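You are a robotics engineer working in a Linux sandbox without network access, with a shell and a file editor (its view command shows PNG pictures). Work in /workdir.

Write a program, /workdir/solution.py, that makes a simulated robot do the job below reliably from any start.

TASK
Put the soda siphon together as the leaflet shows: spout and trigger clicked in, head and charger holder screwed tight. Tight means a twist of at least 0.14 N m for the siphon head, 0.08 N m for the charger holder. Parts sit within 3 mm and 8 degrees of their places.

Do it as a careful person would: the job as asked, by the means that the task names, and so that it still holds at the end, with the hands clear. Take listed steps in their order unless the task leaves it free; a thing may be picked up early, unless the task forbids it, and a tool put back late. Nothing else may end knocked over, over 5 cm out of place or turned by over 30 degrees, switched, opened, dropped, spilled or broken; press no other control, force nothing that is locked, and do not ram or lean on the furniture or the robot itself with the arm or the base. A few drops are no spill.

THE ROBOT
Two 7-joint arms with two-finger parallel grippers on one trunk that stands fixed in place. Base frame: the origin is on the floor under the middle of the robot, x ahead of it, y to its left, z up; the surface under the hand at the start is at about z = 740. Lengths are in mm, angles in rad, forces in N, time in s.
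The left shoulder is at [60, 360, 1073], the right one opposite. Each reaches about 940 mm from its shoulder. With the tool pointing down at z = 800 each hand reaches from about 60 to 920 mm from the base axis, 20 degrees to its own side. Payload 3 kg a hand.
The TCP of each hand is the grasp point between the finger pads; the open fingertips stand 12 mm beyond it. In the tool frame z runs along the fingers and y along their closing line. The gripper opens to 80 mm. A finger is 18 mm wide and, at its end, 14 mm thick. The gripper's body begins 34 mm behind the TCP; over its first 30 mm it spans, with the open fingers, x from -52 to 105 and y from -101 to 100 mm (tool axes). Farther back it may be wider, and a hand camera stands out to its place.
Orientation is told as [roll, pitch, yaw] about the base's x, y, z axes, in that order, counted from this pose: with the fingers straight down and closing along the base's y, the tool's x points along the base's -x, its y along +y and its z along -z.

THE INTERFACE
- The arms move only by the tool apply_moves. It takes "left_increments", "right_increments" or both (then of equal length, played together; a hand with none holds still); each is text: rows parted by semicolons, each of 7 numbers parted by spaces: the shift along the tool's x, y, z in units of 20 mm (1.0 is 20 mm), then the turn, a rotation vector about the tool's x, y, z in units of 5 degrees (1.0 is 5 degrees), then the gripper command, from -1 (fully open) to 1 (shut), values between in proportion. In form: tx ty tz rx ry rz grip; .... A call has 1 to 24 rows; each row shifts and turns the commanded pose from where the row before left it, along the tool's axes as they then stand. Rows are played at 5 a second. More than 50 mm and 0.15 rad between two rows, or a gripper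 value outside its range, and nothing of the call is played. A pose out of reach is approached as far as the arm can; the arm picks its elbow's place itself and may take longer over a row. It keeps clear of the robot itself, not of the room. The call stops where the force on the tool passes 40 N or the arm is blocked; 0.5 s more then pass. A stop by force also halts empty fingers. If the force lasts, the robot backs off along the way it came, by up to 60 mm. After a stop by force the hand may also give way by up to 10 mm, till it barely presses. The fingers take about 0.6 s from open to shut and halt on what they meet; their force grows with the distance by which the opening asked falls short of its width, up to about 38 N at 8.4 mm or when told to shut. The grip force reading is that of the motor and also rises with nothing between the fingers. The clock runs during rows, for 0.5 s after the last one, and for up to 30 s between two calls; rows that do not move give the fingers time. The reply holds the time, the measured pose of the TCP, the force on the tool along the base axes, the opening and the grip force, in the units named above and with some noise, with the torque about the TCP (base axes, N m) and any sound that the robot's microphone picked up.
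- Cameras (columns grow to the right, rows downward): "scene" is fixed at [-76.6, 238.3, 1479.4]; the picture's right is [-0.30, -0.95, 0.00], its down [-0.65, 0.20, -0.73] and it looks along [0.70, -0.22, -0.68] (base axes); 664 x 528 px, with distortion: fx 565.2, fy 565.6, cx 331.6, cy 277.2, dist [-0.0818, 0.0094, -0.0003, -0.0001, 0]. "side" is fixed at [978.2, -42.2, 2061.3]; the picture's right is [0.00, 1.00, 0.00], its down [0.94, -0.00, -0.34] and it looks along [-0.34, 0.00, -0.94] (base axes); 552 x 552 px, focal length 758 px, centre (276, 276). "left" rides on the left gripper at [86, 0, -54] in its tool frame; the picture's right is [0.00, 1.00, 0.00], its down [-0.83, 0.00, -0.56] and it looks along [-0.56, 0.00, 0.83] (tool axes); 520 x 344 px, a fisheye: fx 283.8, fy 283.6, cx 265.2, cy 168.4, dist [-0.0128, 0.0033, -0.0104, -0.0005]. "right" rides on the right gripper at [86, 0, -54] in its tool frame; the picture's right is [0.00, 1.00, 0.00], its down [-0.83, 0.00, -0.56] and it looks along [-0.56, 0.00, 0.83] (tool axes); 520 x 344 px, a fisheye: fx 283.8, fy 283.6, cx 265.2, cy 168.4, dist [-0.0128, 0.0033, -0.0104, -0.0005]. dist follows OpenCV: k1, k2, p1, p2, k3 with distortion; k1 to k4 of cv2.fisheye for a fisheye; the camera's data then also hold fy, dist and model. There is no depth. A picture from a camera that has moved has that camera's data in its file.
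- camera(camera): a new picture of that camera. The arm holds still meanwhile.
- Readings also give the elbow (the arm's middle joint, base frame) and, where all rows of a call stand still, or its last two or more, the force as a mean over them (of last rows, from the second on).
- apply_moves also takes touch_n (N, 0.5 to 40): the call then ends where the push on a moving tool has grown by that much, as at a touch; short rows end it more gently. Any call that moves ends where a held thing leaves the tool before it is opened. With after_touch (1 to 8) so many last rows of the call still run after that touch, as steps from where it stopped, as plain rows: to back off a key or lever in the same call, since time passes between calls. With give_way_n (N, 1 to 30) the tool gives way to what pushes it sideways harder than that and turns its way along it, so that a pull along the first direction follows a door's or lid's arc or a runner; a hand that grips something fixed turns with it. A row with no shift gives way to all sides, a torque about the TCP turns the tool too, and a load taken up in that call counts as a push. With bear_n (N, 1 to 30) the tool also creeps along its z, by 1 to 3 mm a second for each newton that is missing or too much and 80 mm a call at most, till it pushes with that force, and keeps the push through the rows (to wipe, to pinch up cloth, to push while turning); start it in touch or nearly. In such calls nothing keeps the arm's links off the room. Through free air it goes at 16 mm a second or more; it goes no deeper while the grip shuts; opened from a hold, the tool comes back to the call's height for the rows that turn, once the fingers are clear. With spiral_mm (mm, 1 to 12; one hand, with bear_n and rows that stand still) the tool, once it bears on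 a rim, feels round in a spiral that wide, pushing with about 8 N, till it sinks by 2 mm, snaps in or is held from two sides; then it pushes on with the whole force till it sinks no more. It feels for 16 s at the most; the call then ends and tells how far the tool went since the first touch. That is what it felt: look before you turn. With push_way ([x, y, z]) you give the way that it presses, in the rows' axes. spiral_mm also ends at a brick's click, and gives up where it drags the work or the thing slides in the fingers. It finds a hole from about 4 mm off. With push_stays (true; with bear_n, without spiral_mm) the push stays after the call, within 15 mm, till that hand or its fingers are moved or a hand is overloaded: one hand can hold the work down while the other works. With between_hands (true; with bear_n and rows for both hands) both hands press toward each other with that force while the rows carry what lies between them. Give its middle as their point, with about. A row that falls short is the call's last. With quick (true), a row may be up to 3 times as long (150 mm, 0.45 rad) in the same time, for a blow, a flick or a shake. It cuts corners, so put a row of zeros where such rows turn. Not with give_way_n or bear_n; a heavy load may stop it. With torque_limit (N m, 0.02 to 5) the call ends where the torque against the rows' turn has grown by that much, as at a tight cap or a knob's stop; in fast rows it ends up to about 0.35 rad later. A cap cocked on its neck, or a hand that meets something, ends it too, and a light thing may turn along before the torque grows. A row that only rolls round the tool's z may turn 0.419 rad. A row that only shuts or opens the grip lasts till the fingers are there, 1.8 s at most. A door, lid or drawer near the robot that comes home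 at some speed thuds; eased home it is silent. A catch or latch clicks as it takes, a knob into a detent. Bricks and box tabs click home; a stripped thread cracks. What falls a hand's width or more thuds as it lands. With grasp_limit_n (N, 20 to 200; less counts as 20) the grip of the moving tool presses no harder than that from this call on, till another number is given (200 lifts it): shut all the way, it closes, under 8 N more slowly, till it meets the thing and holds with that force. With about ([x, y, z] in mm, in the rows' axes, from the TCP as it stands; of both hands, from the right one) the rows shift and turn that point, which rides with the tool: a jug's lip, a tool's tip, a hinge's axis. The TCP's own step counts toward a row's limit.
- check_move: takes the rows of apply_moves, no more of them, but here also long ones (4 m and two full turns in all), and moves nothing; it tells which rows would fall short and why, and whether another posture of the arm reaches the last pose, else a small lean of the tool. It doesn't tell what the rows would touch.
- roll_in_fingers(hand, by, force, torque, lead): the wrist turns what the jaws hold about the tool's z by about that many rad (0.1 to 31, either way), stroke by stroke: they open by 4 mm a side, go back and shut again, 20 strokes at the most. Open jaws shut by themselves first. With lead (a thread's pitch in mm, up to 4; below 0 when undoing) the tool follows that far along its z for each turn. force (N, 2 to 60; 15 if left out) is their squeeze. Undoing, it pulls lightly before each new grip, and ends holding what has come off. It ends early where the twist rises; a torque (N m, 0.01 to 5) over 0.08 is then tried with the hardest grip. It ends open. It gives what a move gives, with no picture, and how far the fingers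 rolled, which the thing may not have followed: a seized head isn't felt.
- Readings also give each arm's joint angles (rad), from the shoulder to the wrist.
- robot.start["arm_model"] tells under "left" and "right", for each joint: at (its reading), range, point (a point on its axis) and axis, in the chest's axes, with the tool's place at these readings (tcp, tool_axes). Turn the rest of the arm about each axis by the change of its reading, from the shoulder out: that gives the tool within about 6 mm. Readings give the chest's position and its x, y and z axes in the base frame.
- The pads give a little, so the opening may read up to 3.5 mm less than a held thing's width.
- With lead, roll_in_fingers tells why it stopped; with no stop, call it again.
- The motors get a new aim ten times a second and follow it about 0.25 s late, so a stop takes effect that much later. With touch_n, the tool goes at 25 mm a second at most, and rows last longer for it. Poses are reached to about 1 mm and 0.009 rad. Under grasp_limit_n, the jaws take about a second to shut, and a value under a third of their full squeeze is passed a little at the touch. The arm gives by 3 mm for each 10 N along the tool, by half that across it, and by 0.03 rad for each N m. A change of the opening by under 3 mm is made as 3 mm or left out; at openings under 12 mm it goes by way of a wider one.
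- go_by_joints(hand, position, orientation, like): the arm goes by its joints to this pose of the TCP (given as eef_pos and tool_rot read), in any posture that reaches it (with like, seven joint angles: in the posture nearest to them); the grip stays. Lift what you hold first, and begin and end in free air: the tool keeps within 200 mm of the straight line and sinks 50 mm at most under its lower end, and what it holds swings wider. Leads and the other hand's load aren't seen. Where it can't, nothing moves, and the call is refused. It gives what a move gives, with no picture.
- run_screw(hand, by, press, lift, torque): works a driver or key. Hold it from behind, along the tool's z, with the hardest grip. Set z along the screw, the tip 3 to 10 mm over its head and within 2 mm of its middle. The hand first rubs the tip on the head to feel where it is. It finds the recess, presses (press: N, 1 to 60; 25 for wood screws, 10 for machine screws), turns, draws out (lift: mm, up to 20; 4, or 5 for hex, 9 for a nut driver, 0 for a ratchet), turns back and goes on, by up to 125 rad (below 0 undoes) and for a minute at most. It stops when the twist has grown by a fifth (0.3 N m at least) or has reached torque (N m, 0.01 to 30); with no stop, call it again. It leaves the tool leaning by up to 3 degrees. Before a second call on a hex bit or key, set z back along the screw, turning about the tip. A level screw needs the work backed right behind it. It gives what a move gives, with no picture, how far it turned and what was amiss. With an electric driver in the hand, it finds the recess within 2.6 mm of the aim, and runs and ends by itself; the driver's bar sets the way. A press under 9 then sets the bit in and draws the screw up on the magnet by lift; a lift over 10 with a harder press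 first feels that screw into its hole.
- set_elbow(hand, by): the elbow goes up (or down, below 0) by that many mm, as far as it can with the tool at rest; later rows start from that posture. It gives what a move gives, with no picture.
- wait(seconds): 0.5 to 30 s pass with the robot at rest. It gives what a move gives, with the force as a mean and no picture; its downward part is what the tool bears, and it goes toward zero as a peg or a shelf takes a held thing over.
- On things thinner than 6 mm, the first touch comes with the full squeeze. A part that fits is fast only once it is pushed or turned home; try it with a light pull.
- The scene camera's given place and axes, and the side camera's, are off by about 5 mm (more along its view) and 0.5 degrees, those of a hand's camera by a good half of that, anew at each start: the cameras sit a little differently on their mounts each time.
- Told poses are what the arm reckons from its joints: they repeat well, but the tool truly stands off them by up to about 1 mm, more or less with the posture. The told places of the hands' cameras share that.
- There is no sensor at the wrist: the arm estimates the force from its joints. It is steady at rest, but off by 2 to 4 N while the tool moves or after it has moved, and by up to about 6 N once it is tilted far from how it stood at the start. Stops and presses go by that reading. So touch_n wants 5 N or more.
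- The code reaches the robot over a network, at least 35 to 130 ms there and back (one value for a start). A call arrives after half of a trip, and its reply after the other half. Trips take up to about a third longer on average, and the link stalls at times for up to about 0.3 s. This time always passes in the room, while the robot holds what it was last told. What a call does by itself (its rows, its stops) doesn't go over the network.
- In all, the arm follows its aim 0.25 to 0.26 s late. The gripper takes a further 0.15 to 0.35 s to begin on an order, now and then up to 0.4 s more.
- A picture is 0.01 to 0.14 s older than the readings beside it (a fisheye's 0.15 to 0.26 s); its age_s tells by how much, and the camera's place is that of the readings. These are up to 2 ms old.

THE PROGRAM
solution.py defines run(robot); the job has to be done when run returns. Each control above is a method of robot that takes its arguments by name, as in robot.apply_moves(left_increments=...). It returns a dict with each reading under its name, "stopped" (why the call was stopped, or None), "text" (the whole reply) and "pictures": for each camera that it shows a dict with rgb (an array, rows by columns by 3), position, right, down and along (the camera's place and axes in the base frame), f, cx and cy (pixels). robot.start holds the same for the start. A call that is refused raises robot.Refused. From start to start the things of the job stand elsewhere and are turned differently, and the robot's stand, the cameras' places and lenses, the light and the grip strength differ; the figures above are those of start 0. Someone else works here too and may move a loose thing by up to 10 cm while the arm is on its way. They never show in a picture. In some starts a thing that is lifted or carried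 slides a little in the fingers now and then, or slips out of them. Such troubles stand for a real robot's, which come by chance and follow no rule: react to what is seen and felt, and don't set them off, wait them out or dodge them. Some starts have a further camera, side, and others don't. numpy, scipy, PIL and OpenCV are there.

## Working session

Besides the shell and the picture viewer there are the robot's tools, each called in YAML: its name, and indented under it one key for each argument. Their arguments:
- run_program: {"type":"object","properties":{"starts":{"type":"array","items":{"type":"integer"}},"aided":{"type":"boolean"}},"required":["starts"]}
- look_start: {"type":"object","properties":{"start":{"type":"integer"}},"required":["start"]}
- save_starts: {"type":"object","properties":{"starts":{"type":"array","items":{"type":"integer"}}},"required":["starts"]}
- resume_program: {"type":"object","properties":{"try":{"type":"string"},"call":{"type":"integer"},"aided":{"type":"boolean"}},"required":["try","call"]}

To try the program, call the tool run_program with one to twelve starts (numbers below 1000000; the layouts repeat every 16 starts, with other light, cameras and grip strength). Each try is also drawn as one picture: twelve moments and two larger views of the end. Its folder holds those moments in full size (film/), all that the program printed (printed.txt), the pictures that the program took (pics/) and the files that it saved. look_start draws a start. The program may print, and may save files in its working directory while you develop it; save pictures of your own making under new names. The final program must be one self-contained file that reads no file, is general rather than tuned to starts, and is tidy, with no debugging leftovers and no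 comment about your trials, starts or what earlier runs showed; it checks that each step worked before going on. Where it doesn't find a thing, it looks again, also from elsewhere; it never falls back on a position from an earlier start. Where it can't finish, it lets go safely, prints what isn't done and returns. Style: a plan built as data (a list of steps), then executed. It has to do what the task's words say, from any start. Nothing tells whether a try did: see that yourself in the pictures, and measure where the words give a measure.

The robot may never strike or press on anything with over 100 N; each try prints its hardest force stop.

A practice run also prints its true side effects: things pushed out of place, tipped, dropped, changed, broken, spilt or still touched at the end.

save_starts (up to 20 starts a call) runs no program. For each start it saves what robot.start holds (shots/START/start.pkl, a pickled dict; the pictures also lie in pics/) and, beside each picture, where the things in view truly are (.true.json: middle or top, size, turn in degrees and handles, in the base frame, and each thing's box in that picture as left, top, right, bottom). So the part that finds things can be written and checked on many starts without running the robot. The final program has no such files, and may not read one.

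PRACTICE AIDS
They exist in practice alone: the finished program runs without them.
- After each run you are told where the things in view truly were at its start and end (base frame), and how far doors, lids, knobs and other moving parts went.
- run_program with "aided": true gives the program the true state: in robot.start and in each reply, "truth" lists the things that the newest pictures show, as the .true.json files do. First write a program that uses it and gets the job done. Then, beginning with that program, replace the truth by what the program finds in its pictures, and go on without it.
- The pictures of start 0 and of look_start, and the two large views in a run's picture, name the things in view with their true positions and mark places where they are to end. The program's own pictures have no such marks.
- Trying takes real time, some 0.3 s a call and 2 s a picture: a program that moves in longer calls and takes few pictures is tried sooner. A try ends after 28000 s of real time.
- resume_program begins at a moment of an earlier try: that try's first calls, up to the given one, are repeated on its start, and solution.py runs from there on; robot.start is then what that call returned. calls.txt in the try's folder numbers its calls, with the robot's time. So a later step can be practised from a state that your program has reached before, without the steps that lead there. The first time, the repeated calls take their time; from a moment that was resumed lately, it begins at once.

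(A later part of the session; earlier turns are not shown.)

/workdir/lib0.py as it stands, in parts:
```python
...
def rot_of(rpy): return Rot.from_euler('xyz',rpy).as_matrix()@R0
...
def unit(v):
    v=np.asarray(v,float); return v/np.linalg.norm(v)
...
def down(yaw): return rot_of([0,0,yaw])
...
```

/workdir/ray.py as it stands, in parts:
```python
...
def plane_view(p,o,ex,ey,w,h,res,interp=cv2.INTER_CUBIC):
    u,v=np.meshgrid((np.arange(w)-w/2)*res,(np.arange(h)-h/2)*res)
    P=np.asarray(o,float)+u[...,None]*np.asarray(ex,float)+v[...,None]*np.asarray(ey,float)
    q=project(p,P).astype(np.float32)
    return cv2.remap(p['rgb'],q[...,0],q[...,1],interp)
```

run_program:
  starts: [13]
  aided: true

```text
start 13: the program ran to its end; ended at 48 s after 37 calls; force stops 1, the hardest at 40 N; side effects: none; picture: runs/005_start13/film.png
truly, at the start (base frame, mm): siphon bottle middle [583.0, -45.0, 830.0], turned -150.0 degrees; white filler sleeve middle [876.0, -107.0, 771.0], turned -115.0 degrees; orange seal middle [784.0, -126.0, 744.0], turned 113.0 degrees; dip tube middle [685.0, -50.0, 839.0], turned 180.0 degrees; soda charger middle [474.0, -67.0, 772.0], turned -42.0 degrees; siphon head middle [379.0, 14.0, 768.0], turned 48.0 degrees; steel spout middle [862.0, 54.0, 746.0], turned 55.0 degrees; red trigger middle [437.0, -139.0, 747.0], turned 55.0 degrees; charger holder middle [583.0, 48.0, 755.0], turned -1.0 degrees; leaflet middle [757.0, -273.0, 873.0], turned -180.0 degrees; leaflet middle [550.0, -541.0, 873.0], turned 0.0 degrees; drying block middle [740.0, -5.0, 760.0], turned 180.0 degrees
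truly, at the end (base frame, mm): siphon bottle middle [585.0, -44.0, 830.0], turned -150.0 degrees; white filler sleeve middle [876.0, -107.0, 771.0], turned -115.0 degrees; orange seal middle [784.0, -126.0, 744.0], turned 113.0 degrees; dip tube middle [685.0, -50.0, 839.0], turned 180.0 degrees; soda charger middle [474.0, -67.0, 772.0], turned -42.0 degrees; siphon head middle [379.0, 14.0, 768.0], turned 48.0 degrees; steel spout middle [862.0, 54.0, 746.0], turned 55.0 degrees; red trigger middle [437.0, -139.0, 747.0], turned 55.0 degrees; charger holder middle [583.0, 48.0, 755.0], turned -1.0 degrees
ref spout 0 it found no way there; nothing moved
ref spout 1 it found no way there; nothing moved
ref spout 2 it found no way there; nothing moved
ref spout 3 it found no way there; nothing moved
STOPPED stopped in row 4 (right hand): the force on the tool passed its limit at 40 N (the readings are from after the stop); the commanded pose is now the measured one
ref block 0 it found no way there; nothing moved
clock: 41.2
left_eef_pos: [500.3, 150.3, 1100.4]
left_tool_rot: [0.0, 0.0, -1.569]
left_ft_force: [1.1, 1.0, 0.5]
left_mean force: [1.04, 0.98, 0.44]
left_moment: [-0.22, 0.07, -0.04]
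left_opening: 0.0
left_finger_force: 20.1
left_joint angles: [0.749, -0.209, -0.286, 2.218, -0.065, 1.126, -1.072]
left_elbow: [85.1, 368.8, 1399.0]
right_eef_pos: [499.8, -40.3, 1197.9]
right_tool_rot: [0.003, -1.045, 1.567]
right_ft_force: [2.0, -1.5, 1.5]
right_mean force: [1.95, -1.55, 1.52]
right_moment: [-0.04, 0.18, 0.1]
right_opening: 80.0
right_finger_force: 0.0
right_joint angles: [1.702, -0.679, -1.075, 2.327, 0.48, 0.588, -1.358]
right_elbow: [153.8, -516.9, 1343.1]
left joints allow a turn about the tool's z of: [2.618, -3.142]
chest position: [-0.1, 0.1, 1073.0]
chest axes: [[1.0, 0.0, 0.0], [0.0, 1.0, 0.0], [0.0, 0.0, 1.0]]
stops so far: 1, the hardest at 40 N
```

```bash
cd /workdir; python3 - <<'EOF'
import cv2,glob,numpy as np
d='/workdir/runs/005_start13/'
fs=[d+n+'.png' for n in 'hand0 hand1 hand2 hand1s charger0 charger1 charger2 block1'.split()]
ims=[cv2.resize(cv2.rotate(cv2.imread(f),cv2.ROTATE_180),None,fx=1.0,fy=1.0,interpolation=cv2.INTER_CUBIC) for f in fs]
cv2.imwrite('/workdir/v/a.png',np.vstack([np.hstack(ims[i:i+4]) for i in range(0,8,4)]))
EOF
```

```text
(no output)
```

View /workdir/v/a.png

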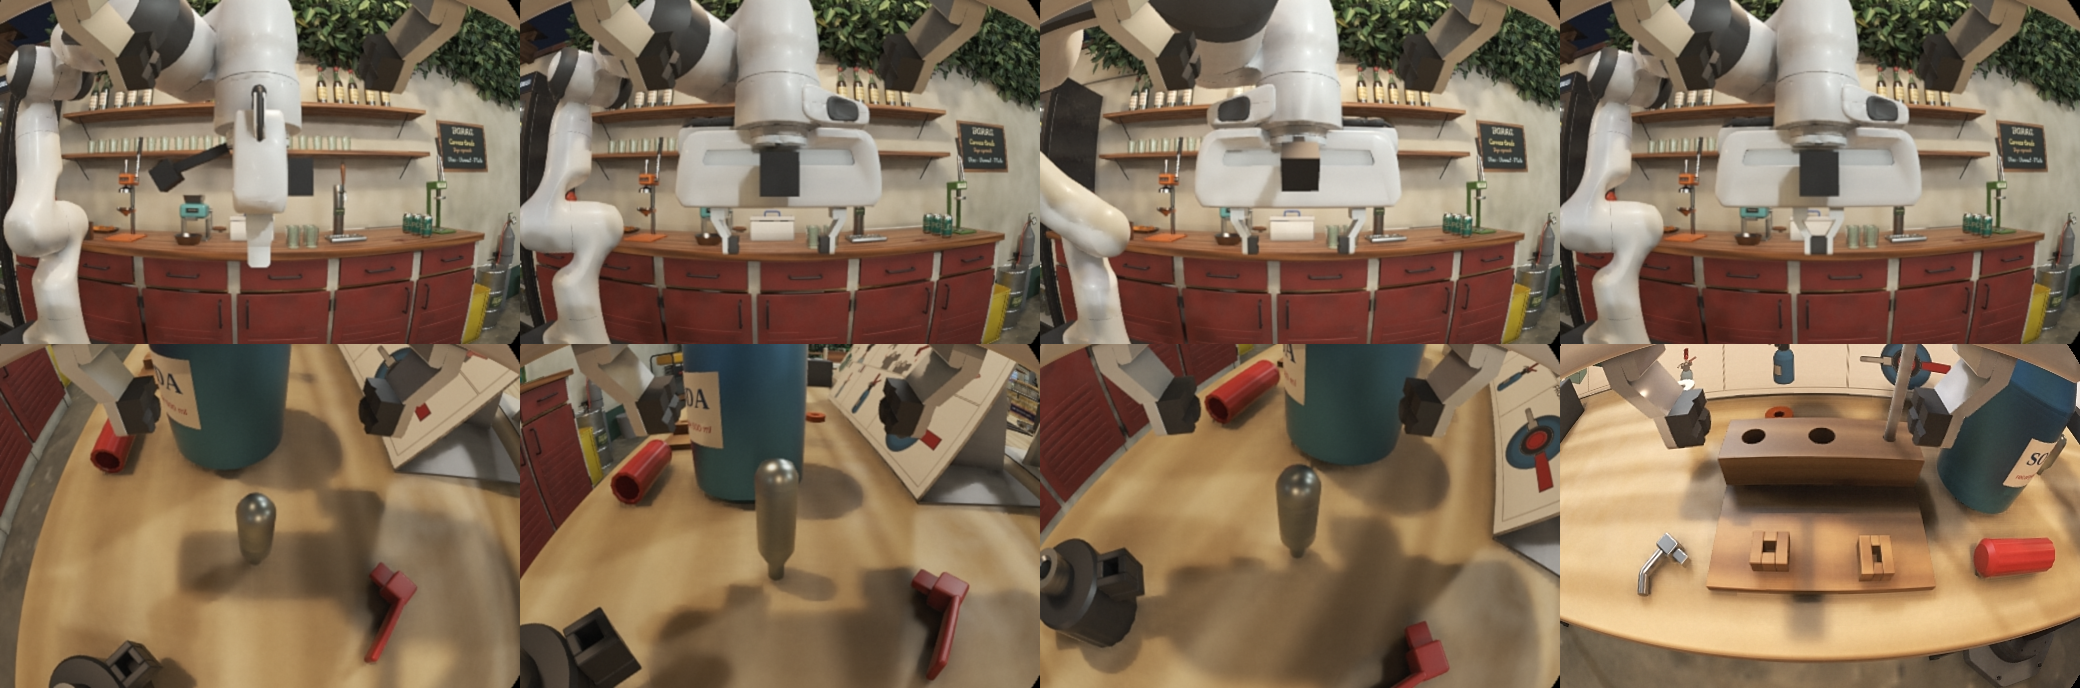

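```bash
cd /workdir; cat > grid.py <<'EOF'
import cv2,numpy as np,pickle
from ray import *
def load(f): return pickle.load(open(f,'rb'))
def gridview(p,o,ex,ey,w,h,res,step=10,lab=2,title=''):
    im=plane_view(p,o,ex,ey,w,h,res)[:,:,::-1].copy()
    ov=im.copy()
    n=int(w*res/2/step); m=int(h*res/2/step)
    for i in range(-n,n+1):
        x=int(round(w/2+i*step/res)); cv2.line(ov,(x,0),(x,h),(0,255,0) if i else (0,255,255),1)
    for i in range(-m,m+1):
        y=int(round(h/2+i*step/res)); cv2.line(ov,(0,y),(w,y),(0,255,0) if i else (0,255,255),1)
    im=cv2.addWeighted(im,0.75,ov,0.25,0)
    for i in range(-n,n+1):
        if i%lab==0: cv2.putText(im,'%g'%(i*step),(int(w/2+i*step/res)-8,h-4),0,0.4,(255,0,255),1)
    for i in range(-m,m+1):
        if i%lab==0: cv2.putText(im,'%g'%(i*step),(2,int(h/2+i*step/res)+4),0,0.4,(255,0,255),1)
    cv2.putText(im,title,(40,14),0,0.5,(0,255,255),1)
    return im
EOF
python3 - <<'EOF'
from grid import *
from lib0 import *
d='/workdir/runs/005_start13/'
out=[]
for n,ax in (('hand0',0),('hand1',1),('hand1s',1)):
    p,t,r=load(d+n+'.pkl'); P=np.array(r['left_eef_pos']); R=rot_of(r['left_tool_rot'])
    out.append(gridview(p,P-R[:,2]*80,R[:,ax],R[:,2],620,520,0.4,title=n+' origin z=-80'))
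cv2.imwrite('v/a.png',np.hstack(out))
EOF
```

```text
Traceback (most recent call last):
  File "<stdin>", line 6, in <module>
KeyError: 'left_eef_pos'
```

View /workdir/v/a.png

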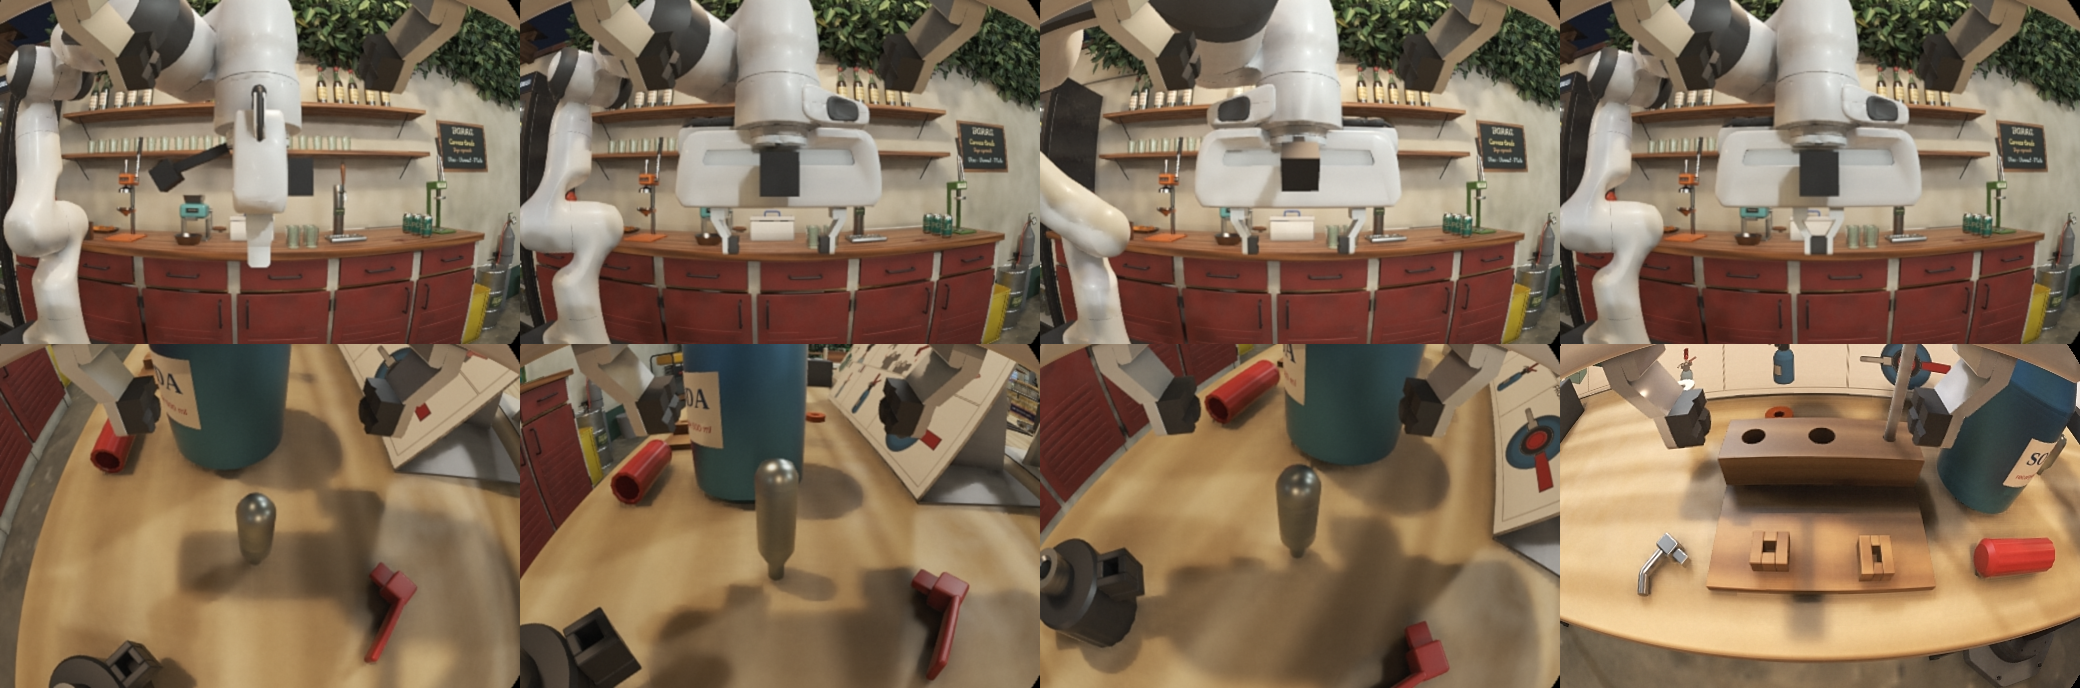

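```bash
cd /workdir; python3 - <<'EOF'
from grid import *
from lib0 import *
d='/workdir/runs/005_start13/'
out=[]
for n,ax,yaw in (('hand0',0,0),('hand1',1,-np.pi/2),('hand1s',1,-np.pi/2)):
    p,t,r=load(d+n+'.pkl'); P=np.array([500,150,1100.]); R=down(yaw)
    out.append(gridview(p,P-R[:,2]*80,R[:,ax],R[:,2],620,520,0.4,title=n+' origin z=-80'))
print(r)
cv2.imwrite('v/b.png',np.hstack(out))
EOF
```

```text
{'stopped': None, 'text': 'taken', 'taken': ''}
```

View /workdir/v/b.png

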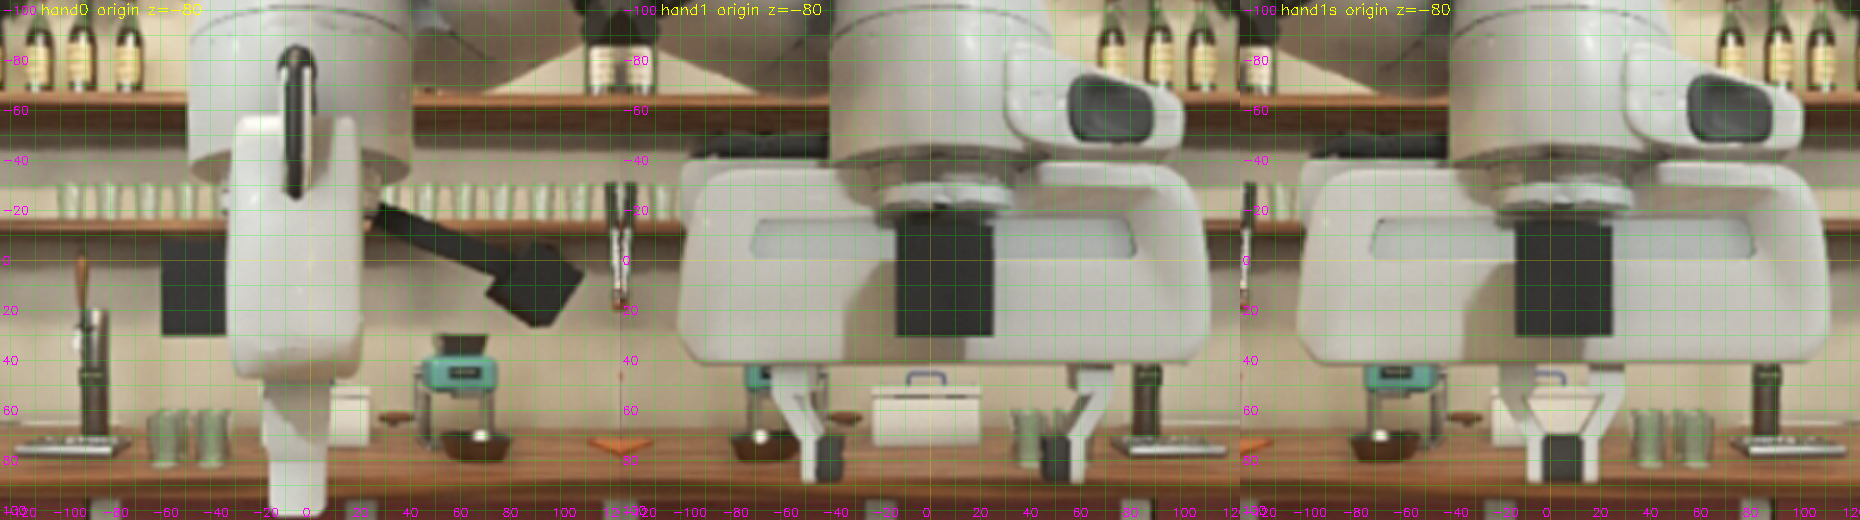

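```bash
cd /workdir; python3 - <<'EOF'
from grid import *
from lib0 import *
d='/workdir/runs/004_start0/'
e='/workdir/runs/005_start13/'
out=[]
X,Y,Z=np.eye(3)
def G(f,o,ex,ey,res=0.2,w=480,h=400):
    p,t,r=load(f+'.pkl'); out.append(gridview(p,np.array(o,float),ex,ey,w,h,res,step=5,lab=2,title=f.split('/')[-1]+str(o)))
G(d+'head0',[300,-86,781],X,-Y)
G(d+'head1',[300,-86,770],-X,-Z)
G(d+'bottle0',[427,-111,920],X,-Y,0.12)
G(d+'bottle2',[427,-111,890],-X,-Z,0.25)
G(d+'trigger0',[495,44,754],X,-Y,0.14)
G(d+'tube1',[635,-50,910],-X,-Z,0.14)
G(d+'sleeve1',[829,1,772],unit([-0.866,-0.5,0]),-Z,0.2)
G(e+'charger1',[474,-67,772],-Y,-Z,0.2)
G(e+'block1',[740,-5,760],-X,Y,0.4)
G(d+'holder0',[397,15,755],X,-Y,0.2)
G(d+'seal0',[298,92,749],X,-Y,0.12)
im=cv2.imread(d+'seal0.png'); out.append(cv2.resize(im[224:344,50:194],(480,400),interpolation=cv2.INTER_CUBIC))
cv2.imwrite('v/b.png',np.vstack([np.hstack(out[i:i+4]) for i in range(0,12,4)]))
EOF
```

```text
(no output)
```

View /workdir/v/b.png

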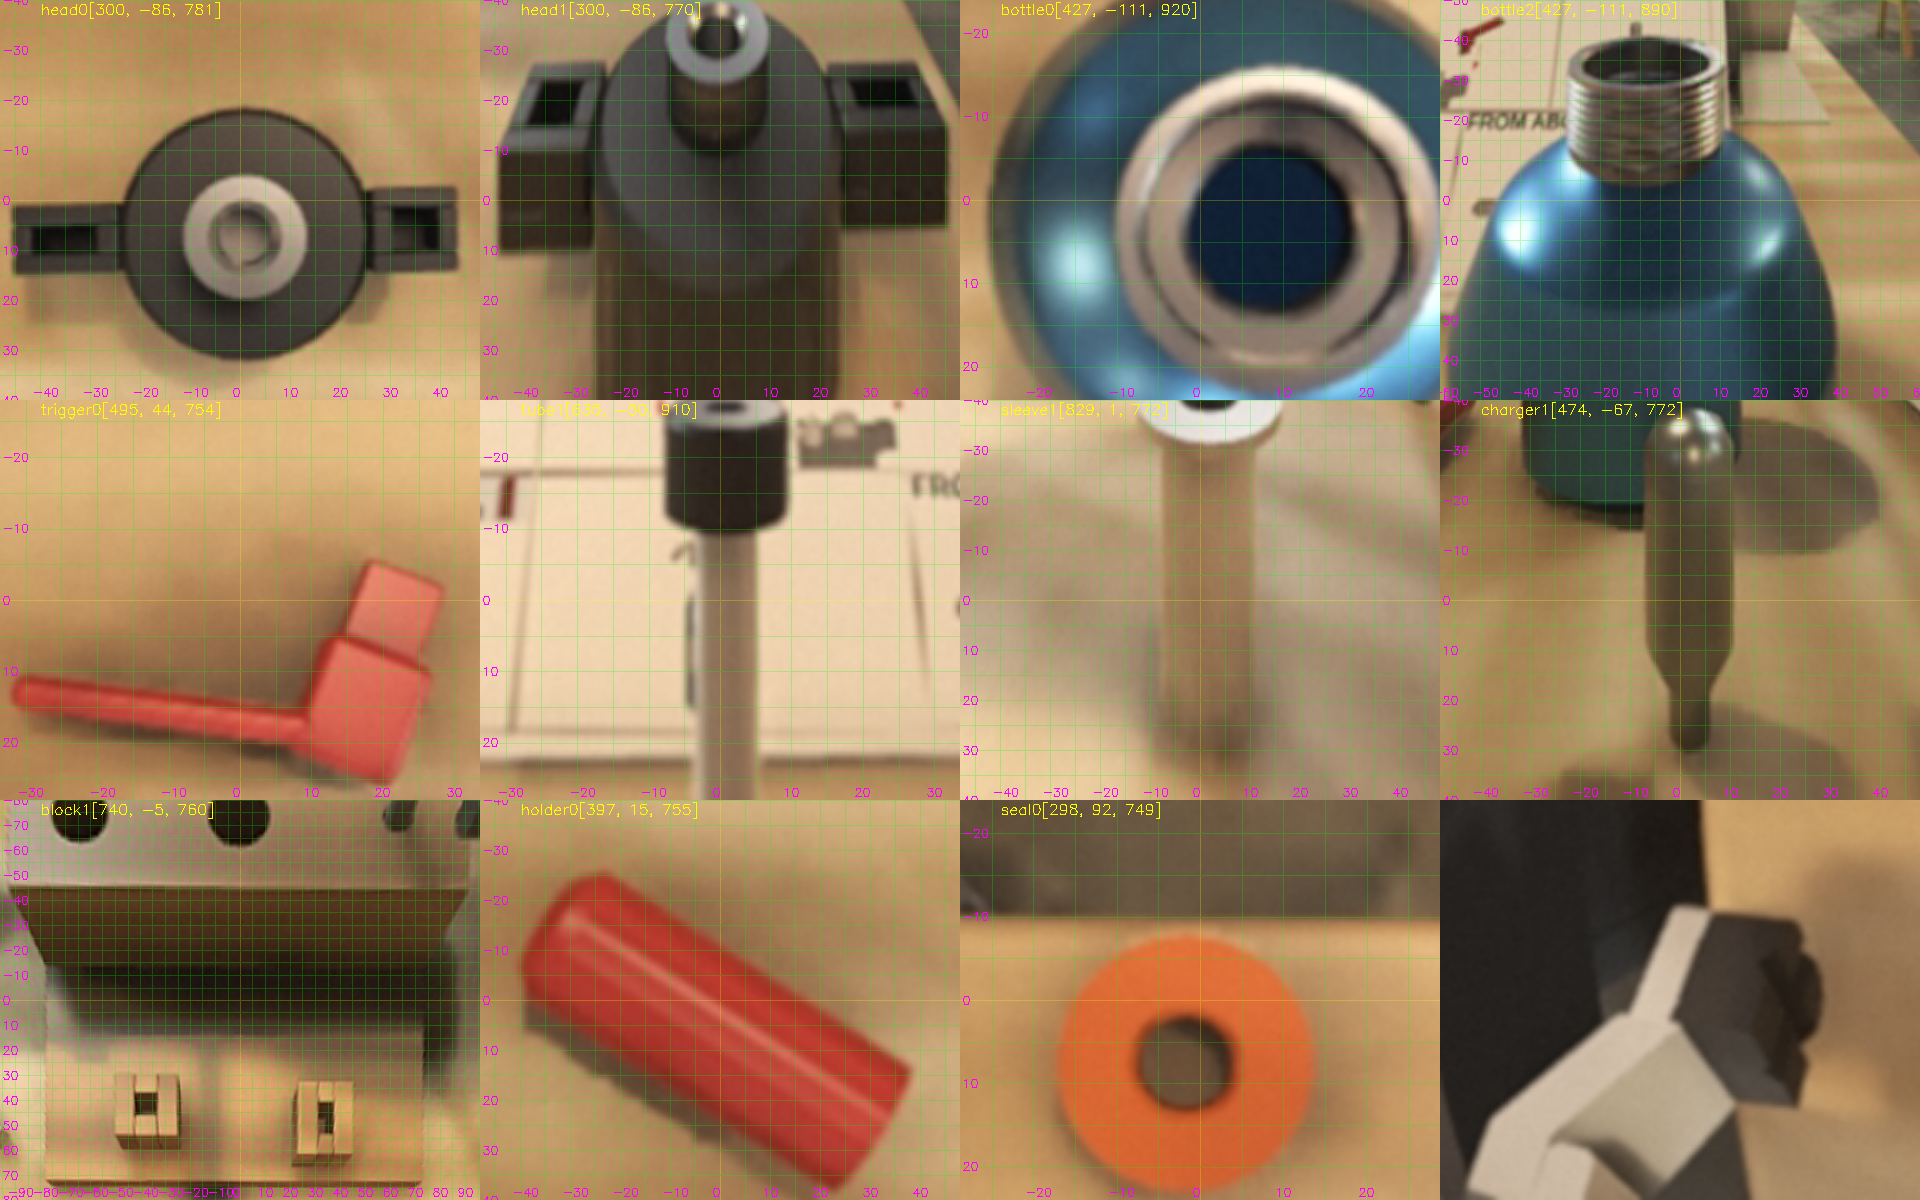

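```bash
cd /workdir; head -30 runs/002_start0/printed.txt | tail -12 | cut -c1-600
mkdir -p src; cat > src/a_geometry.py <<'EOF'
"""Puts the soda siphon together with two arms and their hand cameras."""

import itertools
from dataclasses import dataclass, field

import cv2
import numpy as np
from scipy import ndimage, sparse
from scipy.optimize import least_squares
from scipy.spatial import cKDTree
from scipy.spatial.transform import Rotation

# ---------------------------------------------------------------- geometry
# A pose is a 4 x 4 matrix; lengths are in mm.

X, Y, Z = np.eye(3)
HANDS = ("left", "right")
OTHER = {"left": "right", "right": "left"}
TOOL_DOWN = np.diag([-1.0, 1.0, -1.0])


class Trouble(Exception):
    """A step did not work; it may be tried again."""


def norm(v):
    return np.linalg.norm(v, axis=-1)


def unit(v):
    v = np.asarray(v, float)
    return v / np.maximum(norm(v), 1e-12)[..., None]


def pose(position=(0, 0, 0), axes=np.eye(3)):
    out = np.eye(4)
    out[:3, :3], out[:3, 3] = axes, position
    return out


def shift(x=0.0, y=0.0, z=0.0):
    return pose((x, y, z))


def turn(axis, degrees):
    return pose(axes=Rotation.from_rotvec(unit(axis) * np.radians(degrees)).as_matrix())


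def nudge(six):
    """The pose of a shift and a rotation vector."""
    return pose(six[:3], Rotation.from_rotvec(six[3:]).as_matrix())


def inverse(frame):
    return pose(-frame[:3, :3].T @ frame[:3, 3], frame[:3, :3].T)


def carry(frame, points):
    return np.asarray(points, float) @ frame[:3, :3].T + frame[:3, 3]


def axes_zy(z, y):
    z = unit(z)
    y = unit(y - z * np.dot(y, z))
    return np.column_stack([np.cross(y, z), y, z])


def heading(degrees):
    return np.array([np.cos(np.radians(degrees)), np.sin(np.radians(degrees)), 0.0])


def bearing(v):
    return np.degrees(np.arctan2(v[1], v[0]))


def angle_between(a, b):
    return np.degrees(np.arccos(np.clip(np.dot(unit(a), unit(b)), -1, 1)))


def rotation_between(a, b):
    """The rotation vector that takes pose a to pose b, in a's axes."""
    return Rotation.from_matrix(a[:3, :3].T @ b[:3, :3]).as_rotvec()


def between(a, b, step, angle):
    """Evenly spaced poses from a (left out) to b."""
    spin, way = rotation_between(a, b), b[:3, 3] - a[:3, 3]
    count = int(max(1, np.ceil(norm(way) / step), np.ceil(norm(spin) / angle)))
    return [pose(a[:3, 3] + way * s, a[:3, :3] @ Rotation.from_rotvec(spin * s).as_matrix())
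            for s in np.arange(1, count + 1) / count]


def lattice(low, high, step):
    lines = [np.linspace(a, b, int(np.ceil((b - a) / step)) + 1) for a, b in zip(low, high)]
    return np.stack(np.meshgrid(*lines, indexing="ij"), -1).reshape(-1, len(lines))


@dataclass
class Solid:
    """A box, or a cylinder along z, about the origin of its frame."""
    frame: np.ndarray
    half: tuple
    round: bool = False

    def distance(self, points):
        local = np.abs((points - self.frame[:3, 3]) @ self.frame[:3, :3])
        if self.round:
            over = np.stack([norm(local[..., :2]) - self.half[0], local[..., 2] - self.half[2]], -1)
        else:
            over = local - self.half
        return norm(np.maximum(over, 0)) + np.minimum(over.max(-1), 0)

    def moved(self, frame):
        return Solid(frame @ self.frame, self.half, self.round)

    def balls(self, radius):
        """Balls (x, y, z, r) that fill it."""
        radius = min(radius, *self.half)
        inner = np.array(self.half) - radius
        points = lattice(-inner, inner, radius * 1.3)
        if self.round:
            points[:, :2] *= (inner[0] / np.maximum(norm(points[:, :2]), max(inner[0], 1e-9)))[:, None]
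        return np.column_stack([carry(self.frame, points), np.full(len(points), radius)])


def box(low, high, frame=np.eye(4)):
    low, high = np.array(low, float), np.array(high, float)
    return Solid(frame @ pose((low + high) / 2), tuple((high - low) / 2))


def cylinder(radius, bottom, top, frame=np.eye(4)):
    return Solid(frame @ shift(z=(bottom + top) / 2), (radius, radius, (top - bottom) / 2), True)
EOF
cat > src/c_arm.py <<'EOF'


# ---------------------------------------------------------------- the arms' shape and reach

FINGERTIP = 12.0
HAND_BODY = [box((-22, -103, -116), (22, 103, -35)), box((-53, -19, -92), (-20, 19, -50)),
             box((68, -17, -90), (108, 17, -50)), box((20, -12, -108), (75, 12, -70)),
             cylinder(34, -120, -92)]
HAND_BALLS = np.vstack([solid.balls(11) for solid in HAND_BODY])
FINGER_BALLS = np.vstack([box((-9, 0, -9), (9, 14, FINGERTIP)).balls(2.5),
                          box((-10, 6, -22), (10, 21, -9)).balls(4),
                          box((-11, 12, -37), (11, 27, -20)).balls(5)])


def finger_balls(opening):
    one = FINGER_BALLS + [0, opening / 2, 0, 0]
    return np.vstack([one, one * [1, -1, 1, 1]])


def carry_balls(frames, balls):
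    """Balls riding on each of several frames."""
    frames = np.asarray(frames)
    centres = balls[:, :3] @ frames[:, :3, :3].transpose(0, 2, 1) + frames[:, None, :3, 3]
    return np.concatenate([centres, np.broadcast_to(balls[:, 3:], centres.shape[:2] + (1,))], -1)


class Arm:
    """Kinematics of one arm, for many postures at once."""

    def __init__(self, model, chest):
        self.at = np.array(model["at"])
        self.low, self.high = np.array(model["range"]).T
        self.points = carry(chest, model["point"])
        self.axes = unit(np.array(model["axis"]) @ chest[:3, :3].T)
        tool_axes = np.array(model["tool_axes"]).T
        self.tool = chest @ pose(model["tcp"], axes_zy(tool_axes[:, 2], tool_axes[:, 1]))
        self.shoulder = self.points[0]
        self.cross = np.array([np.cross(axis, np.eye(3)).T for axis in self.axes])
        self.link_balls = self.shape()

    def shape(self):
        """Balls round the links, by the joint that carries them."""
        def rod(a, b, radius):
            count = int(norm(b - a) // 45) + 2
            return np.column_stack([np.linspace(a, b, count), np.full(count, radius)])

        point, axis = self.points, self.axes
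        forearm = axis[4] * np.sign(np.dot(axis[4], point[4] - point[3]))
        wrist, back = point[4], -self.tool[:3, 2]
        flange = self.tool[:3, 3] + 160 * back
        knob = carry(self.tool, [(x, y, -142) for x in (-42, 42) for y in (-42, 42)])
        return {2: np.vstack([rod(point[1], point[2], 68),
                              rod(point[3] - 55 * axis[3], point[3] + 55 * axis[3], 64)]),
                4: np.vstack([rod(wrist - 384 * forearm, wrist - 60 * forearm, 60)]
                             + [rod(wrist + s * 80 * axis[5] - 170 * forearm, wrist + s * 80 * axis[5], 48)
                                for s in (-1, 1)]),
                5: np.vstack([rod(wrist, flange + 47 * back, 56), rod(flange, flange + 90 * back, 48)]),
                6: np.column_stack([knob, np.full(4, 30)])}

    def chain(self, joints):
        """How each link has moved from the model's posture."""
        moved, links = np.tile(np.eye(4), (len(joints), 1, 1)), []
        for angle, cross, point in zip((joints - self.at).T, self.cross, self.points):
            step = np.tile(np.eye(4), (len(joints), 1, 1))
            step[:, :3, :3] += np.sin(angle)[:, None, None] * cross + (1 - np.cos(angle))[:, None, None] * (cross @ cross)
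            step[:, :3, 3] = point - step[:, :3, :3] @ point
            moved = moved @ step
            links.append(moved)
        return links

    def tools(self, joints):
        return self.chain(np.atleast_2d(joints))[-1] @ self.tool

    def balls(self, joints):
        links = self.chain(np.atleast_2d(joints))
        return np.concatenate([carry_balls(links[j], balls) for j, balls in self.link_balls.items()], 1)

    def margin(self, joints):
        """How far the postures are from the joints' ends and from a stretched elbow, in rad."""
        room = np.minimum(joints - self.low, self.high - joints)
        room[..., 3] = np.minimum(room[..., 3], joints[..., 3] - 0.52)
        return room.min(-1)

    def elbow_up(self, targets):
        """A rough posture for each target, with the elbow up."""
        joints = np.tile([0.0, 0.3, 0.0, 1.6, 0.0, 1.3, 0.0], (len(targets), 1))
        way = targets[:, :3, 3] - 207 * targets[:, :3, 2] - self.shoulder
        joints[:, 0] = np.arctan2(way[:, 1], way[:, 0]) * np.sign(self.axes[0, 2])
        links = self.chain(joints)
        have = links[6] @ self.tool
        roll = np.arctan2(np.sum(targets[:, :3, 0] * have[:, :3, 1], -1), np.sum(targets[:, :3, 0] * have[:, :3, 0], -1))
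        middle = (self.low[6] + self.high[6]) / 2
        roll *= np.sign(np.dot(self.axes[6], self.tool[:3, 2]))
        joints[:, 6] = (roll - middle + np.pi) % (2 * np.pi) - np.pi + middle
        return np.clip(joints, self.low + 0.05, self.high - 0.05)

    def solve(self, targets, seeds=None, rounds=40):
        """Postures for the targets, and which of them are reached."""
        targets = np.asarray(targets)
        joints = self.elbow_up(targets) if seeds is None else np.array(np.broadcast_to(seeds, (len(targets), 7)))
        low, high = self.low + 0.03, self.high - 0.03
        low[3] = 0.5
        for index in range(rounds + 1):
            links = np.stack(self.chain(joints), 1)
            have = links[:, 6] @ self.tool
            spin = Rotation.from_matrix(targets[:, :3, :3] @ have[:, :3, :3].transpose(0, 2, 1)).as_rotvec()
            error = np.hstack([(targets[:, :3, 3] - have[:, :3, 3]) / 300, spin])
            if index == rounds or (index > 5 and np.abs(error).max() < 1e-4):
                break
            axes = np.einsum("njab,jb->nja", links[:, :, :3, :3], self.axes)
            points = np.einsum("njab,jb->nja", links[:, :, :3, :3], self.points) + links[:, :, :3, 3]
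            jacobian = np.concatenate([np.cross(axes, have[:, None, :3, 3] - points) / 300, axes], 2)
            solver = jacobian @ np.linalg.inv(jacobian.transpose(0, 2, 1) @ jacobian + 2e-3 * np.eye(6))
            wish = np.maximum(low + 0.3 - joints, 0) - np.maximum(joints - high + 0.3, 0)
            wish[:, 2] -= 0.3 * joints[:, 2]
            wish *= seeds is None and index < rounds - 12
            step = wish + np.einsum("njk,nk->nj", solver, error - np.einsum("njk,nj->nk", jacobian, wish))
            joints = np.clip(joints + step / np.maximum(1, np.abs(step).max(1, keepdims=True) / 0.35), low, high)
        return joints, (norm(error[:, :3]) < 1 / 300) & (norm(error[:, 3:]) < 0.005)
EOF
cat > build.py <<'EOF'
import glob,sys
def source(extra=(),only=None):
    fs=sorted(glob.glob('/workdir/src/*.py'))
    if only: fs=[f for f in fs if f.split('/')[-1][0] in only]
    return ''.join(open(f).read() for f in list(fs)+list(extra))
if __name__=='__main__':
    open('/workdir/solution.py','w').write(source(sys.argv[1:]))
EOF
python3 - <<'EOF'
import build,pickle,time
exec(build.source())
s=pickle.load(open('shots/0/start.pkl','rb'))
chest=pose(s['chest position'],np.array(s['chest axes']).T)
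for h,q,p,r in (('left',[0.777, 1.218, 0.129, 0.522, -0.07, 1.353, -0.74],[611.7, -241.3, 920.9],[-0.002, -0.074, -1.573]),('right',[1.702, -0.679, -1.075, 2.327, 0.48, 0.588, -1.358],[499.8, -40.3, 1197.9],[0.003, -1.045, 1.567])):
    A=Arm(s['arm_model'][h],chest)
    T=A.tools(np.array(q))[0]; print(T[:3,3]-p, Rotation.from_matrix(T[:3,:3]@TOOL_DOWN).as_euler('xyz')-r)
    tg=[pose([x,y,750],turn(Z,a)[:3,:3]@TOOL_DOWN) for x in (300,500,700,800) for y in (-200,0,200) for a in range(0,360,30)]
    t=time.time(); J,ok=A.solve(tg); print(time.time()-t); print(ok.reshape(12,12).astype(int)); print(J[ok][::15].round(2))
print(len(HAND_BALLS),len(FINGER_BALLS),A.balls(J[:1]).shape)
EOF
```

```text
chest position: [0.2, 0.2, 1072.9]
chest axes: [[1.0, -0.0001, -0.0002], [0.0001, 1.0, -0.0001], [0.0002, 0.0001, 1.0]]
dict_keys(['stopped', 'text', 'clock', 'left_eef_pos', 'left_tool_rot', 'left_ft_force', 'left_moment', 'left_opening', 'left_finger_force', 'left_joint angles', 'left_elbow', 'right_eef_pos', 'right_tool_rot', 'right_ft_force', 'right_moment', 'right_opening', 'right_finger_force', 'right_joint angles', 'right_elbow', "right joints allow a turn about the tool's z of", 'chest position', 'chest axes', 'truth', 'pictures']) dict_keys([])
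[ 740.         -301.56512468 1031.30768245] [ 0.         -0.07472723 -1.57079633]
ref it found no way there; nothing moved
[ 612.         -301.56512468 1031.30768245] [ 0.         -0.07472723 -1.57079633]
ref it found no way there; nothing moved
[ 484.         -301.56512468 1031.30768245] [ 0.         -0.07472723 -1.57079633]
clock: 4.4
left_eef_pos: [483.5, -301.6, 1031.1]
left_tool_rot: [0.0, -0.075, -1.569]
left_ft_force: [0.2, 0.1, -0.2]
[-0.29117027 -0.01980783  0.33082629] [-0.00118858  0.00010373  0.0009685 ]
0.162337064743042
[[1 1 1 1 1 1 1 1 1 1 1 1]
 [1 1 1 1 1 1 1 1 1 1 1 1]
 [1 1 1 1 1 1 1 1 1 1 1 1]
 [1 1 1 1 1 1 1 1 1 1 1 1]
 [1 1 1 1 1 1 1 1 1 1 1 1]
 [1 1 1 1 1 1 1 1 1 1 1 1]
 [0 0 0 0 0 0 0 0 0 0 0 0]
 [1 1 1 1 1 1 1 1 1 1 1 1]
 [1 1 1 1 1 1 1 1 1 1 1 1]
 [0 0 0 0 0 0 0 0 0 0 0 0]
 [0 0 0 0 0 0 0 0 0 0 0 0]
 [1 1 1 1 0 1 1 1 1 1 1 1]]
[[ 1.17  0.71 -0.    1.94 -0.    0.49  1.17]
 [ 0.69  0.45  0.2   2.54 -0.5   0.18 -3.36]
 [ 0.59  0.31  0.    2.98  0.   -0.15 -2.55]
 [ 0.9   0.96 -0.    1.45 -0.    0.73 -0.67]
 [ 0.35  0.48 -0.    2.45 -0.    0.21  0.35]
 [ 0.73  1.06 -0.3   1.3   0.35  0.83  1.91]
 [ 0.24  0.82 -0.    1.72 -0.    0.6  -2.9 ]
 [ 0.21  1.12 -0.    1.14 -0.    0.88 -0.83]]
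[ 0.10461985  0.36543108 -0.256087  ] [-0.00012561 -0.00059361 -0.00020095]
0.15137314796447754
[[1 1 1 1 1 1 1 1 1 1 1 1]
 [1 1 1 1 1 1 1 1 1 1 1 1]
 [1 1 1 1 1 1 1 1 1 1 1 1]
 [1 1 1 1 1 1 1 1 1 1 1 1]
 [1 1 1 1 1 1 1 1 1 1 1 1]
 [1 1 1 1 1 1 1 1 1 1 1 1]
 [1 1 1 1 1 1 1 1 1 1 1 1]
 [1 1 1 1 1 1 1 1 1 1 1 1]
 [0 0 0 0 0 0 0 0 0 0 0 0]
 [1 1 1 1 1 1 1 1 0 1 1 1]
 [0 0 0 0 0 0 0 0 0 0 0 0]
 [0 0 0 0 0 0 0 0 0 0 0 0]]
[[ 0.59  0.31  0.    2.98  0.   -0.15  0.59]
 [ 0.98  0.43  0.    2.56  0.    0.15 -0.59]
 [ 1.17  0.71  0.    1.94  0.    0.49 -1.98]
 [ 0.48  0.48 -0.1   2.45  0.21  0.22  1.77]
 [ 0.9   0.96  0.    1.45  0.    0.73  0.9 ]
 [ 0.24  0.82  0.    1.72  0.    0.6  -1.33]
 [ 0.51  1.03  0.    1.31  0.    0.8  -2.63]
 [ 0.21  1.12  0.    1.14  0.    0.88  1.26]]
362 162 (1, 42, 4)
```

```bash
cd /workdir; python3 - <<'EOF'
import build,pickle,time
exec(build.source())
np.set_printoptions(precision=3,suppress=True,linewidth=200)
for i in range(0,16,2):
  s=pickle.load(open(f'shots/{i}/start.pkl','rb'))
  for h in HANDS:
    m=s['arm_model'][h]; T=pose(np.array(m['tcp'])+s['chest position'],np.array(m['tool_axes']).T)
    p=s['pictures'][h]; C=pose(p['position'],np.column_stack([p['right'],p['down'],p['along']]))
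    M=inverse(T)@C
    print(i,h,M[:3,3],M[:3,2],M[:3,0],p['f'],p['fy'],p['cx'],p['cy'],p['dist'],p['rgb'].reshape(-1,3).mean(0).round())
EOF
```

```text
0 left [ 86.467  -1.208 -54.652] [-0.562  0.001  0.827] [-0.     1.    -0.001] 283.8 283.6 265.2 168.4 [-0.013  0.003 -0.01  -0.001] [162. 134. 107.]
0 right [ 86.554   0.148 -54.423] [-0.562  0.001  0.827] [-0.     1.    -0.001] 283.8 283.6 265.2 168.4 [-0.013  0.003 -0.01  -0.001] [141. 116.  94.]
2 left [ 84.889   0.322 -54.817] [-0.562  0.     0.827] [-0.  1. -0.] 283.8 283.6 265.2 168.4 [-0.013  0.003 -0.01  -0.001] [113.  96.  77.]
2 right [ 86.457  -0.685 -54.07 ] [-0.562 -0.     0.828] [-0.001  1.    -0.   ] 283.8 283.6 265.2 168.4 [-0.013  0.003 -0.01  -0.001] [134. 117.  96.]
4 left [ 86.084  -1.019 -54.426] [-0.562 -0.001  0.827] [-0.001  1.     0.   ] 283.8 283.6 265.2 168.4 [-0.013  0.003 -0.01  -0.001] [145. 122.  97.]
4 right [ 86.657   0.06  -53.969] [-0.562 -0.001  0.827] [-0.001  1.     0.   ] 283.8 283.6 265.2 168.4 [-0.013  0.003 -0.01  -0.001] [142. 117.  91.]
6 left [ 86.733  -0.438 -54.648] [-0.561 -0.     0.827] [0.001 1.    0.001] 283.8 283.6 265.2 168.4 [-0.013  0.003 -0.01  -0.001] [131. 112.  93.]
6 right [ 85.776   0.054 -54.18 ] [-0.562 -0.     0.827] [0.001 1.    0.001] 283.8 283.6 265.2 168.4 [-0.013  0.003 -0.01  -0.001] [158. 128. 103.]
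8 left [ 86.999  -0.746 -54.744] [-0.562 -0.002  0.827] [-0.001  1.     0.001] 283.8 283.6 265.2 168.4 [-0.013  0.003 -0.01  -0.001] [119. 100.  83.]
8 right [ 85.922   0.383 -54.166] [-0.562 -0.002  0.827] [-0.002  1.     0.001] 283.8 283.6 265.2 168.4 [-0.013  0.003 -0.01  -0.001] [142. 125. 104.]
10 left [ 86.989   0.86  -54.717] [-0.563  0.001  0.826] [ 0.001  1.    -0.001] 283.8 283.6 265.2 168.4 [-0.013  0.003 -0.01  -0.001] [126. 105.  85.]
10 right [ 86.      0.214 -54.   ] [-0.563  0.001  0.827] [ 0.001  1.    -0.   ] 283.8 283.6 265.2 168.4 [-0.013  0.003 -0.01  -0.001] [135. 116.  94.]
12 left [ 85.822   0.528 -54.566] [-0.562 -0.     0.827] [-0.001  1.    -0.   ] 283.8 283.6 265.2 168.4 [-0.013  0.003 -0.01  -0.001] [132. 112.  88.]
12 right [ 86.116  -0.291 -53.874] [-0.562 -0.     0.827] [-0.001  1.    -0.   ] 283.8 283.6 265.2 168.4 [-0.013  0.003 -0.01  -0.001] [115.  97.  76.]
14 left [ 87.495  -0.077 -54.709] [-0.562  0.     0.827] [0.001 1.    0.   ] 283.8 283.6 265.2 168.4 [-0.013  0.003 -0.01  -0.001] [135. 114.  89.]
14 right [ 86.183   0.66  -54.126] [-0.562  0.001  0.827] [0.002 1.    0.   ] 283.8 283.6 265.2 168.4 [-0.013  0.003 -0.01  -0.001] [133. 119.  95.]
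```

```bash
cd /workdir; cat > src/d_body.py <<'EOF'


# ---------------------------------------------------------------- the robot's controls

CAMERA_MOUNT = pose((86.3, 0, -54.3), np.column_stack([Y, unit((-0.827, 0, -0.562)), unit((-0.562, 0, 0.827))]))
WIDEST = 80.0
MOST_ROWS = 24


def camera_at(position, target, down):
    """The tool's pose that puts its camera at a position, looking at a target."""
    along = unit(np.subtract(target, position))
    return pose(position, axes_zy(along, down)) @ inverse(CAMERA_MOUNT)


class Body:
    """The robot's controls in terms of poses, with its newest readings."""

    def __init__(self, robot):
        self.robot = robot
        self.readings = dict(robot.start)
        chest = pose(robot.start["chest position"], np.array(robot.start["chest axes"]).T)
        self.arms = {hand: Arm(robot.start["arm_model"][hand], chest) for hand in HANDS}
        self.asked = {hand: WIDEST for hand in HANDS}

    def call(self, control, **arguments):
        try:
            reply = getattr(self.robot, control)(**arguments)
        except self.robot.Refused as refusal:
            raise Trouble(f"{control} was refused: {refusal}") from refusal
        self.readings.update(reply)
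        return reply

    def tool(self, hand):
        axes = Rotation.from_euler("xyz", self.readings[f"{hand}_tool_rot"]).as_matrix()
        return pose(self.readings[f"{hand}_eef_pos"], axes @ TOOL_DOWN)

    def joints(self, hand):
        return np.array(self.readings[f"{hand}_joint angles"], float)

    def opening(self, hand):
        return self.readings[f"{hand}_opening"]

    def force(self, hand):
        return np.array(self.readings[f"{hand}_ft_force"], float)

    def play(self, hand, steps, **options):
        """Plays steps (poses, each in the frame of the one before); tells why they stopped."""
        grip = 1 - 2 * self.asked[hand] / WIDEST
        rows = [np.r_[step[:3, 3] / 20, np.degrees(rotation_between(np.eye(4), step)) / 5, grip] for step in steps]
        for first in range(0, len(rows), MOST_ROWS):
            text = "; ".join(" ".join(f"{value:.4f}" for value in row) for row in rows[first:first + MOST_ROWS])
            stopped = self.call("apply_moves", **{f"{hand}_increments": text}, **options)["stopped"]
            if stopped:
                return stopped
        return None

    def follow(self, hand, targets, step=40.0, angle=0.14, **options):
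        """Goes in straight lines through the targets."""
        path = [self.tool(hand)]
        for target in targets:
            path += between(path[-1], target, step, angle)
        return self.play(hand, [inverse(a) @ b for a, b in zip(path, path[1:])], **options)

    def rest(self, hand, rows=1, **options):
        return self.play(hand, [np.eye(4)] * rows, **options)

    def jaws(self, hand, opening, **options):
        self.asked[hand] = float(np.clip(opening, 0, WIDEST))
        return self.rest(hand, **options)

    def swing(self, hand, target, joints):
        """Goes to the target by the joints."""
        angles = Rotation.from_matrix(target[:3, :3] @ TOOL_DOWN).as_euler("xyz")
        return self.call("go_by_joints", hand=hand, position=target[:3, 3].tolist(),
                         orientation=angles.tolist(), like=np.asarray(joints).tolist())["stopped"]
EOF
cat > t2.py <<'EOF'

import pickle
def run(robot):
    b=Body(robot); data=[]
    def go(h,T):
        J,ok=b.arms[h].solve([T])
        if not ok[0]: print('no ik',h,T[:3,3]); return False
        try: st=b.swing(h,T,J[0])
        except Trouble as e: print(e); return False
        if st: print('stopped',st)
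        return True
    def pic(h,tag):
        b.call('wait',seconds=0.5)
        r=robot.camera(camera=h); data.append(dict(hand=h,tag=tag,pic=r['pictures'][h],tool=b.tool(h),joints=b.joints(h),truth=r.get('truth')))
    park={'left':pose([300,520,1250],TOOL_DOWN),'right':pose([300,-520,1250],TOOL_DOWN)}
    T={t['name']:t for t in robot.start['truth']}
    c=np.mean([T[n]['centre'] for n in T if n not in('leaflet',) and 'alfa' not in n],axis=0)
    for h,ys in (('right',(-260,-30,200)),('left',(480,240,0))):
        go(OTHER[h],park[OTHER[h]])
        for i,y in enumerate(ys):
            for x in ((380,660) if i%2==0 else (660,380)):
                if go(h,camera_at([x,y,1160],[x+(40 if x>500 else 0),y,740],X)): pic(h,'survey')
        tgt=np.array([c[0],c[1]-100,780])
        base=np.array([min(c[0],560),c[1]*0.5+(60 if h=='left' else -100),1080])
        for yaw,tilt in ((0,0),(-60,-25),(-120,-30),(60,-25),(120,-30),(0,-45),(-90,5),(90,5)):
            P=pose(base)@turn(Z,yaw)@turn(Y,-tilt)@pose(axes=TOOL_DOWN)
            if go(h,P): pic(h,'cal')
    pickle.dump(data,open('data.pkl','wb'))
EOF
python3 build.py t2.py
```

```text
(no output)
```

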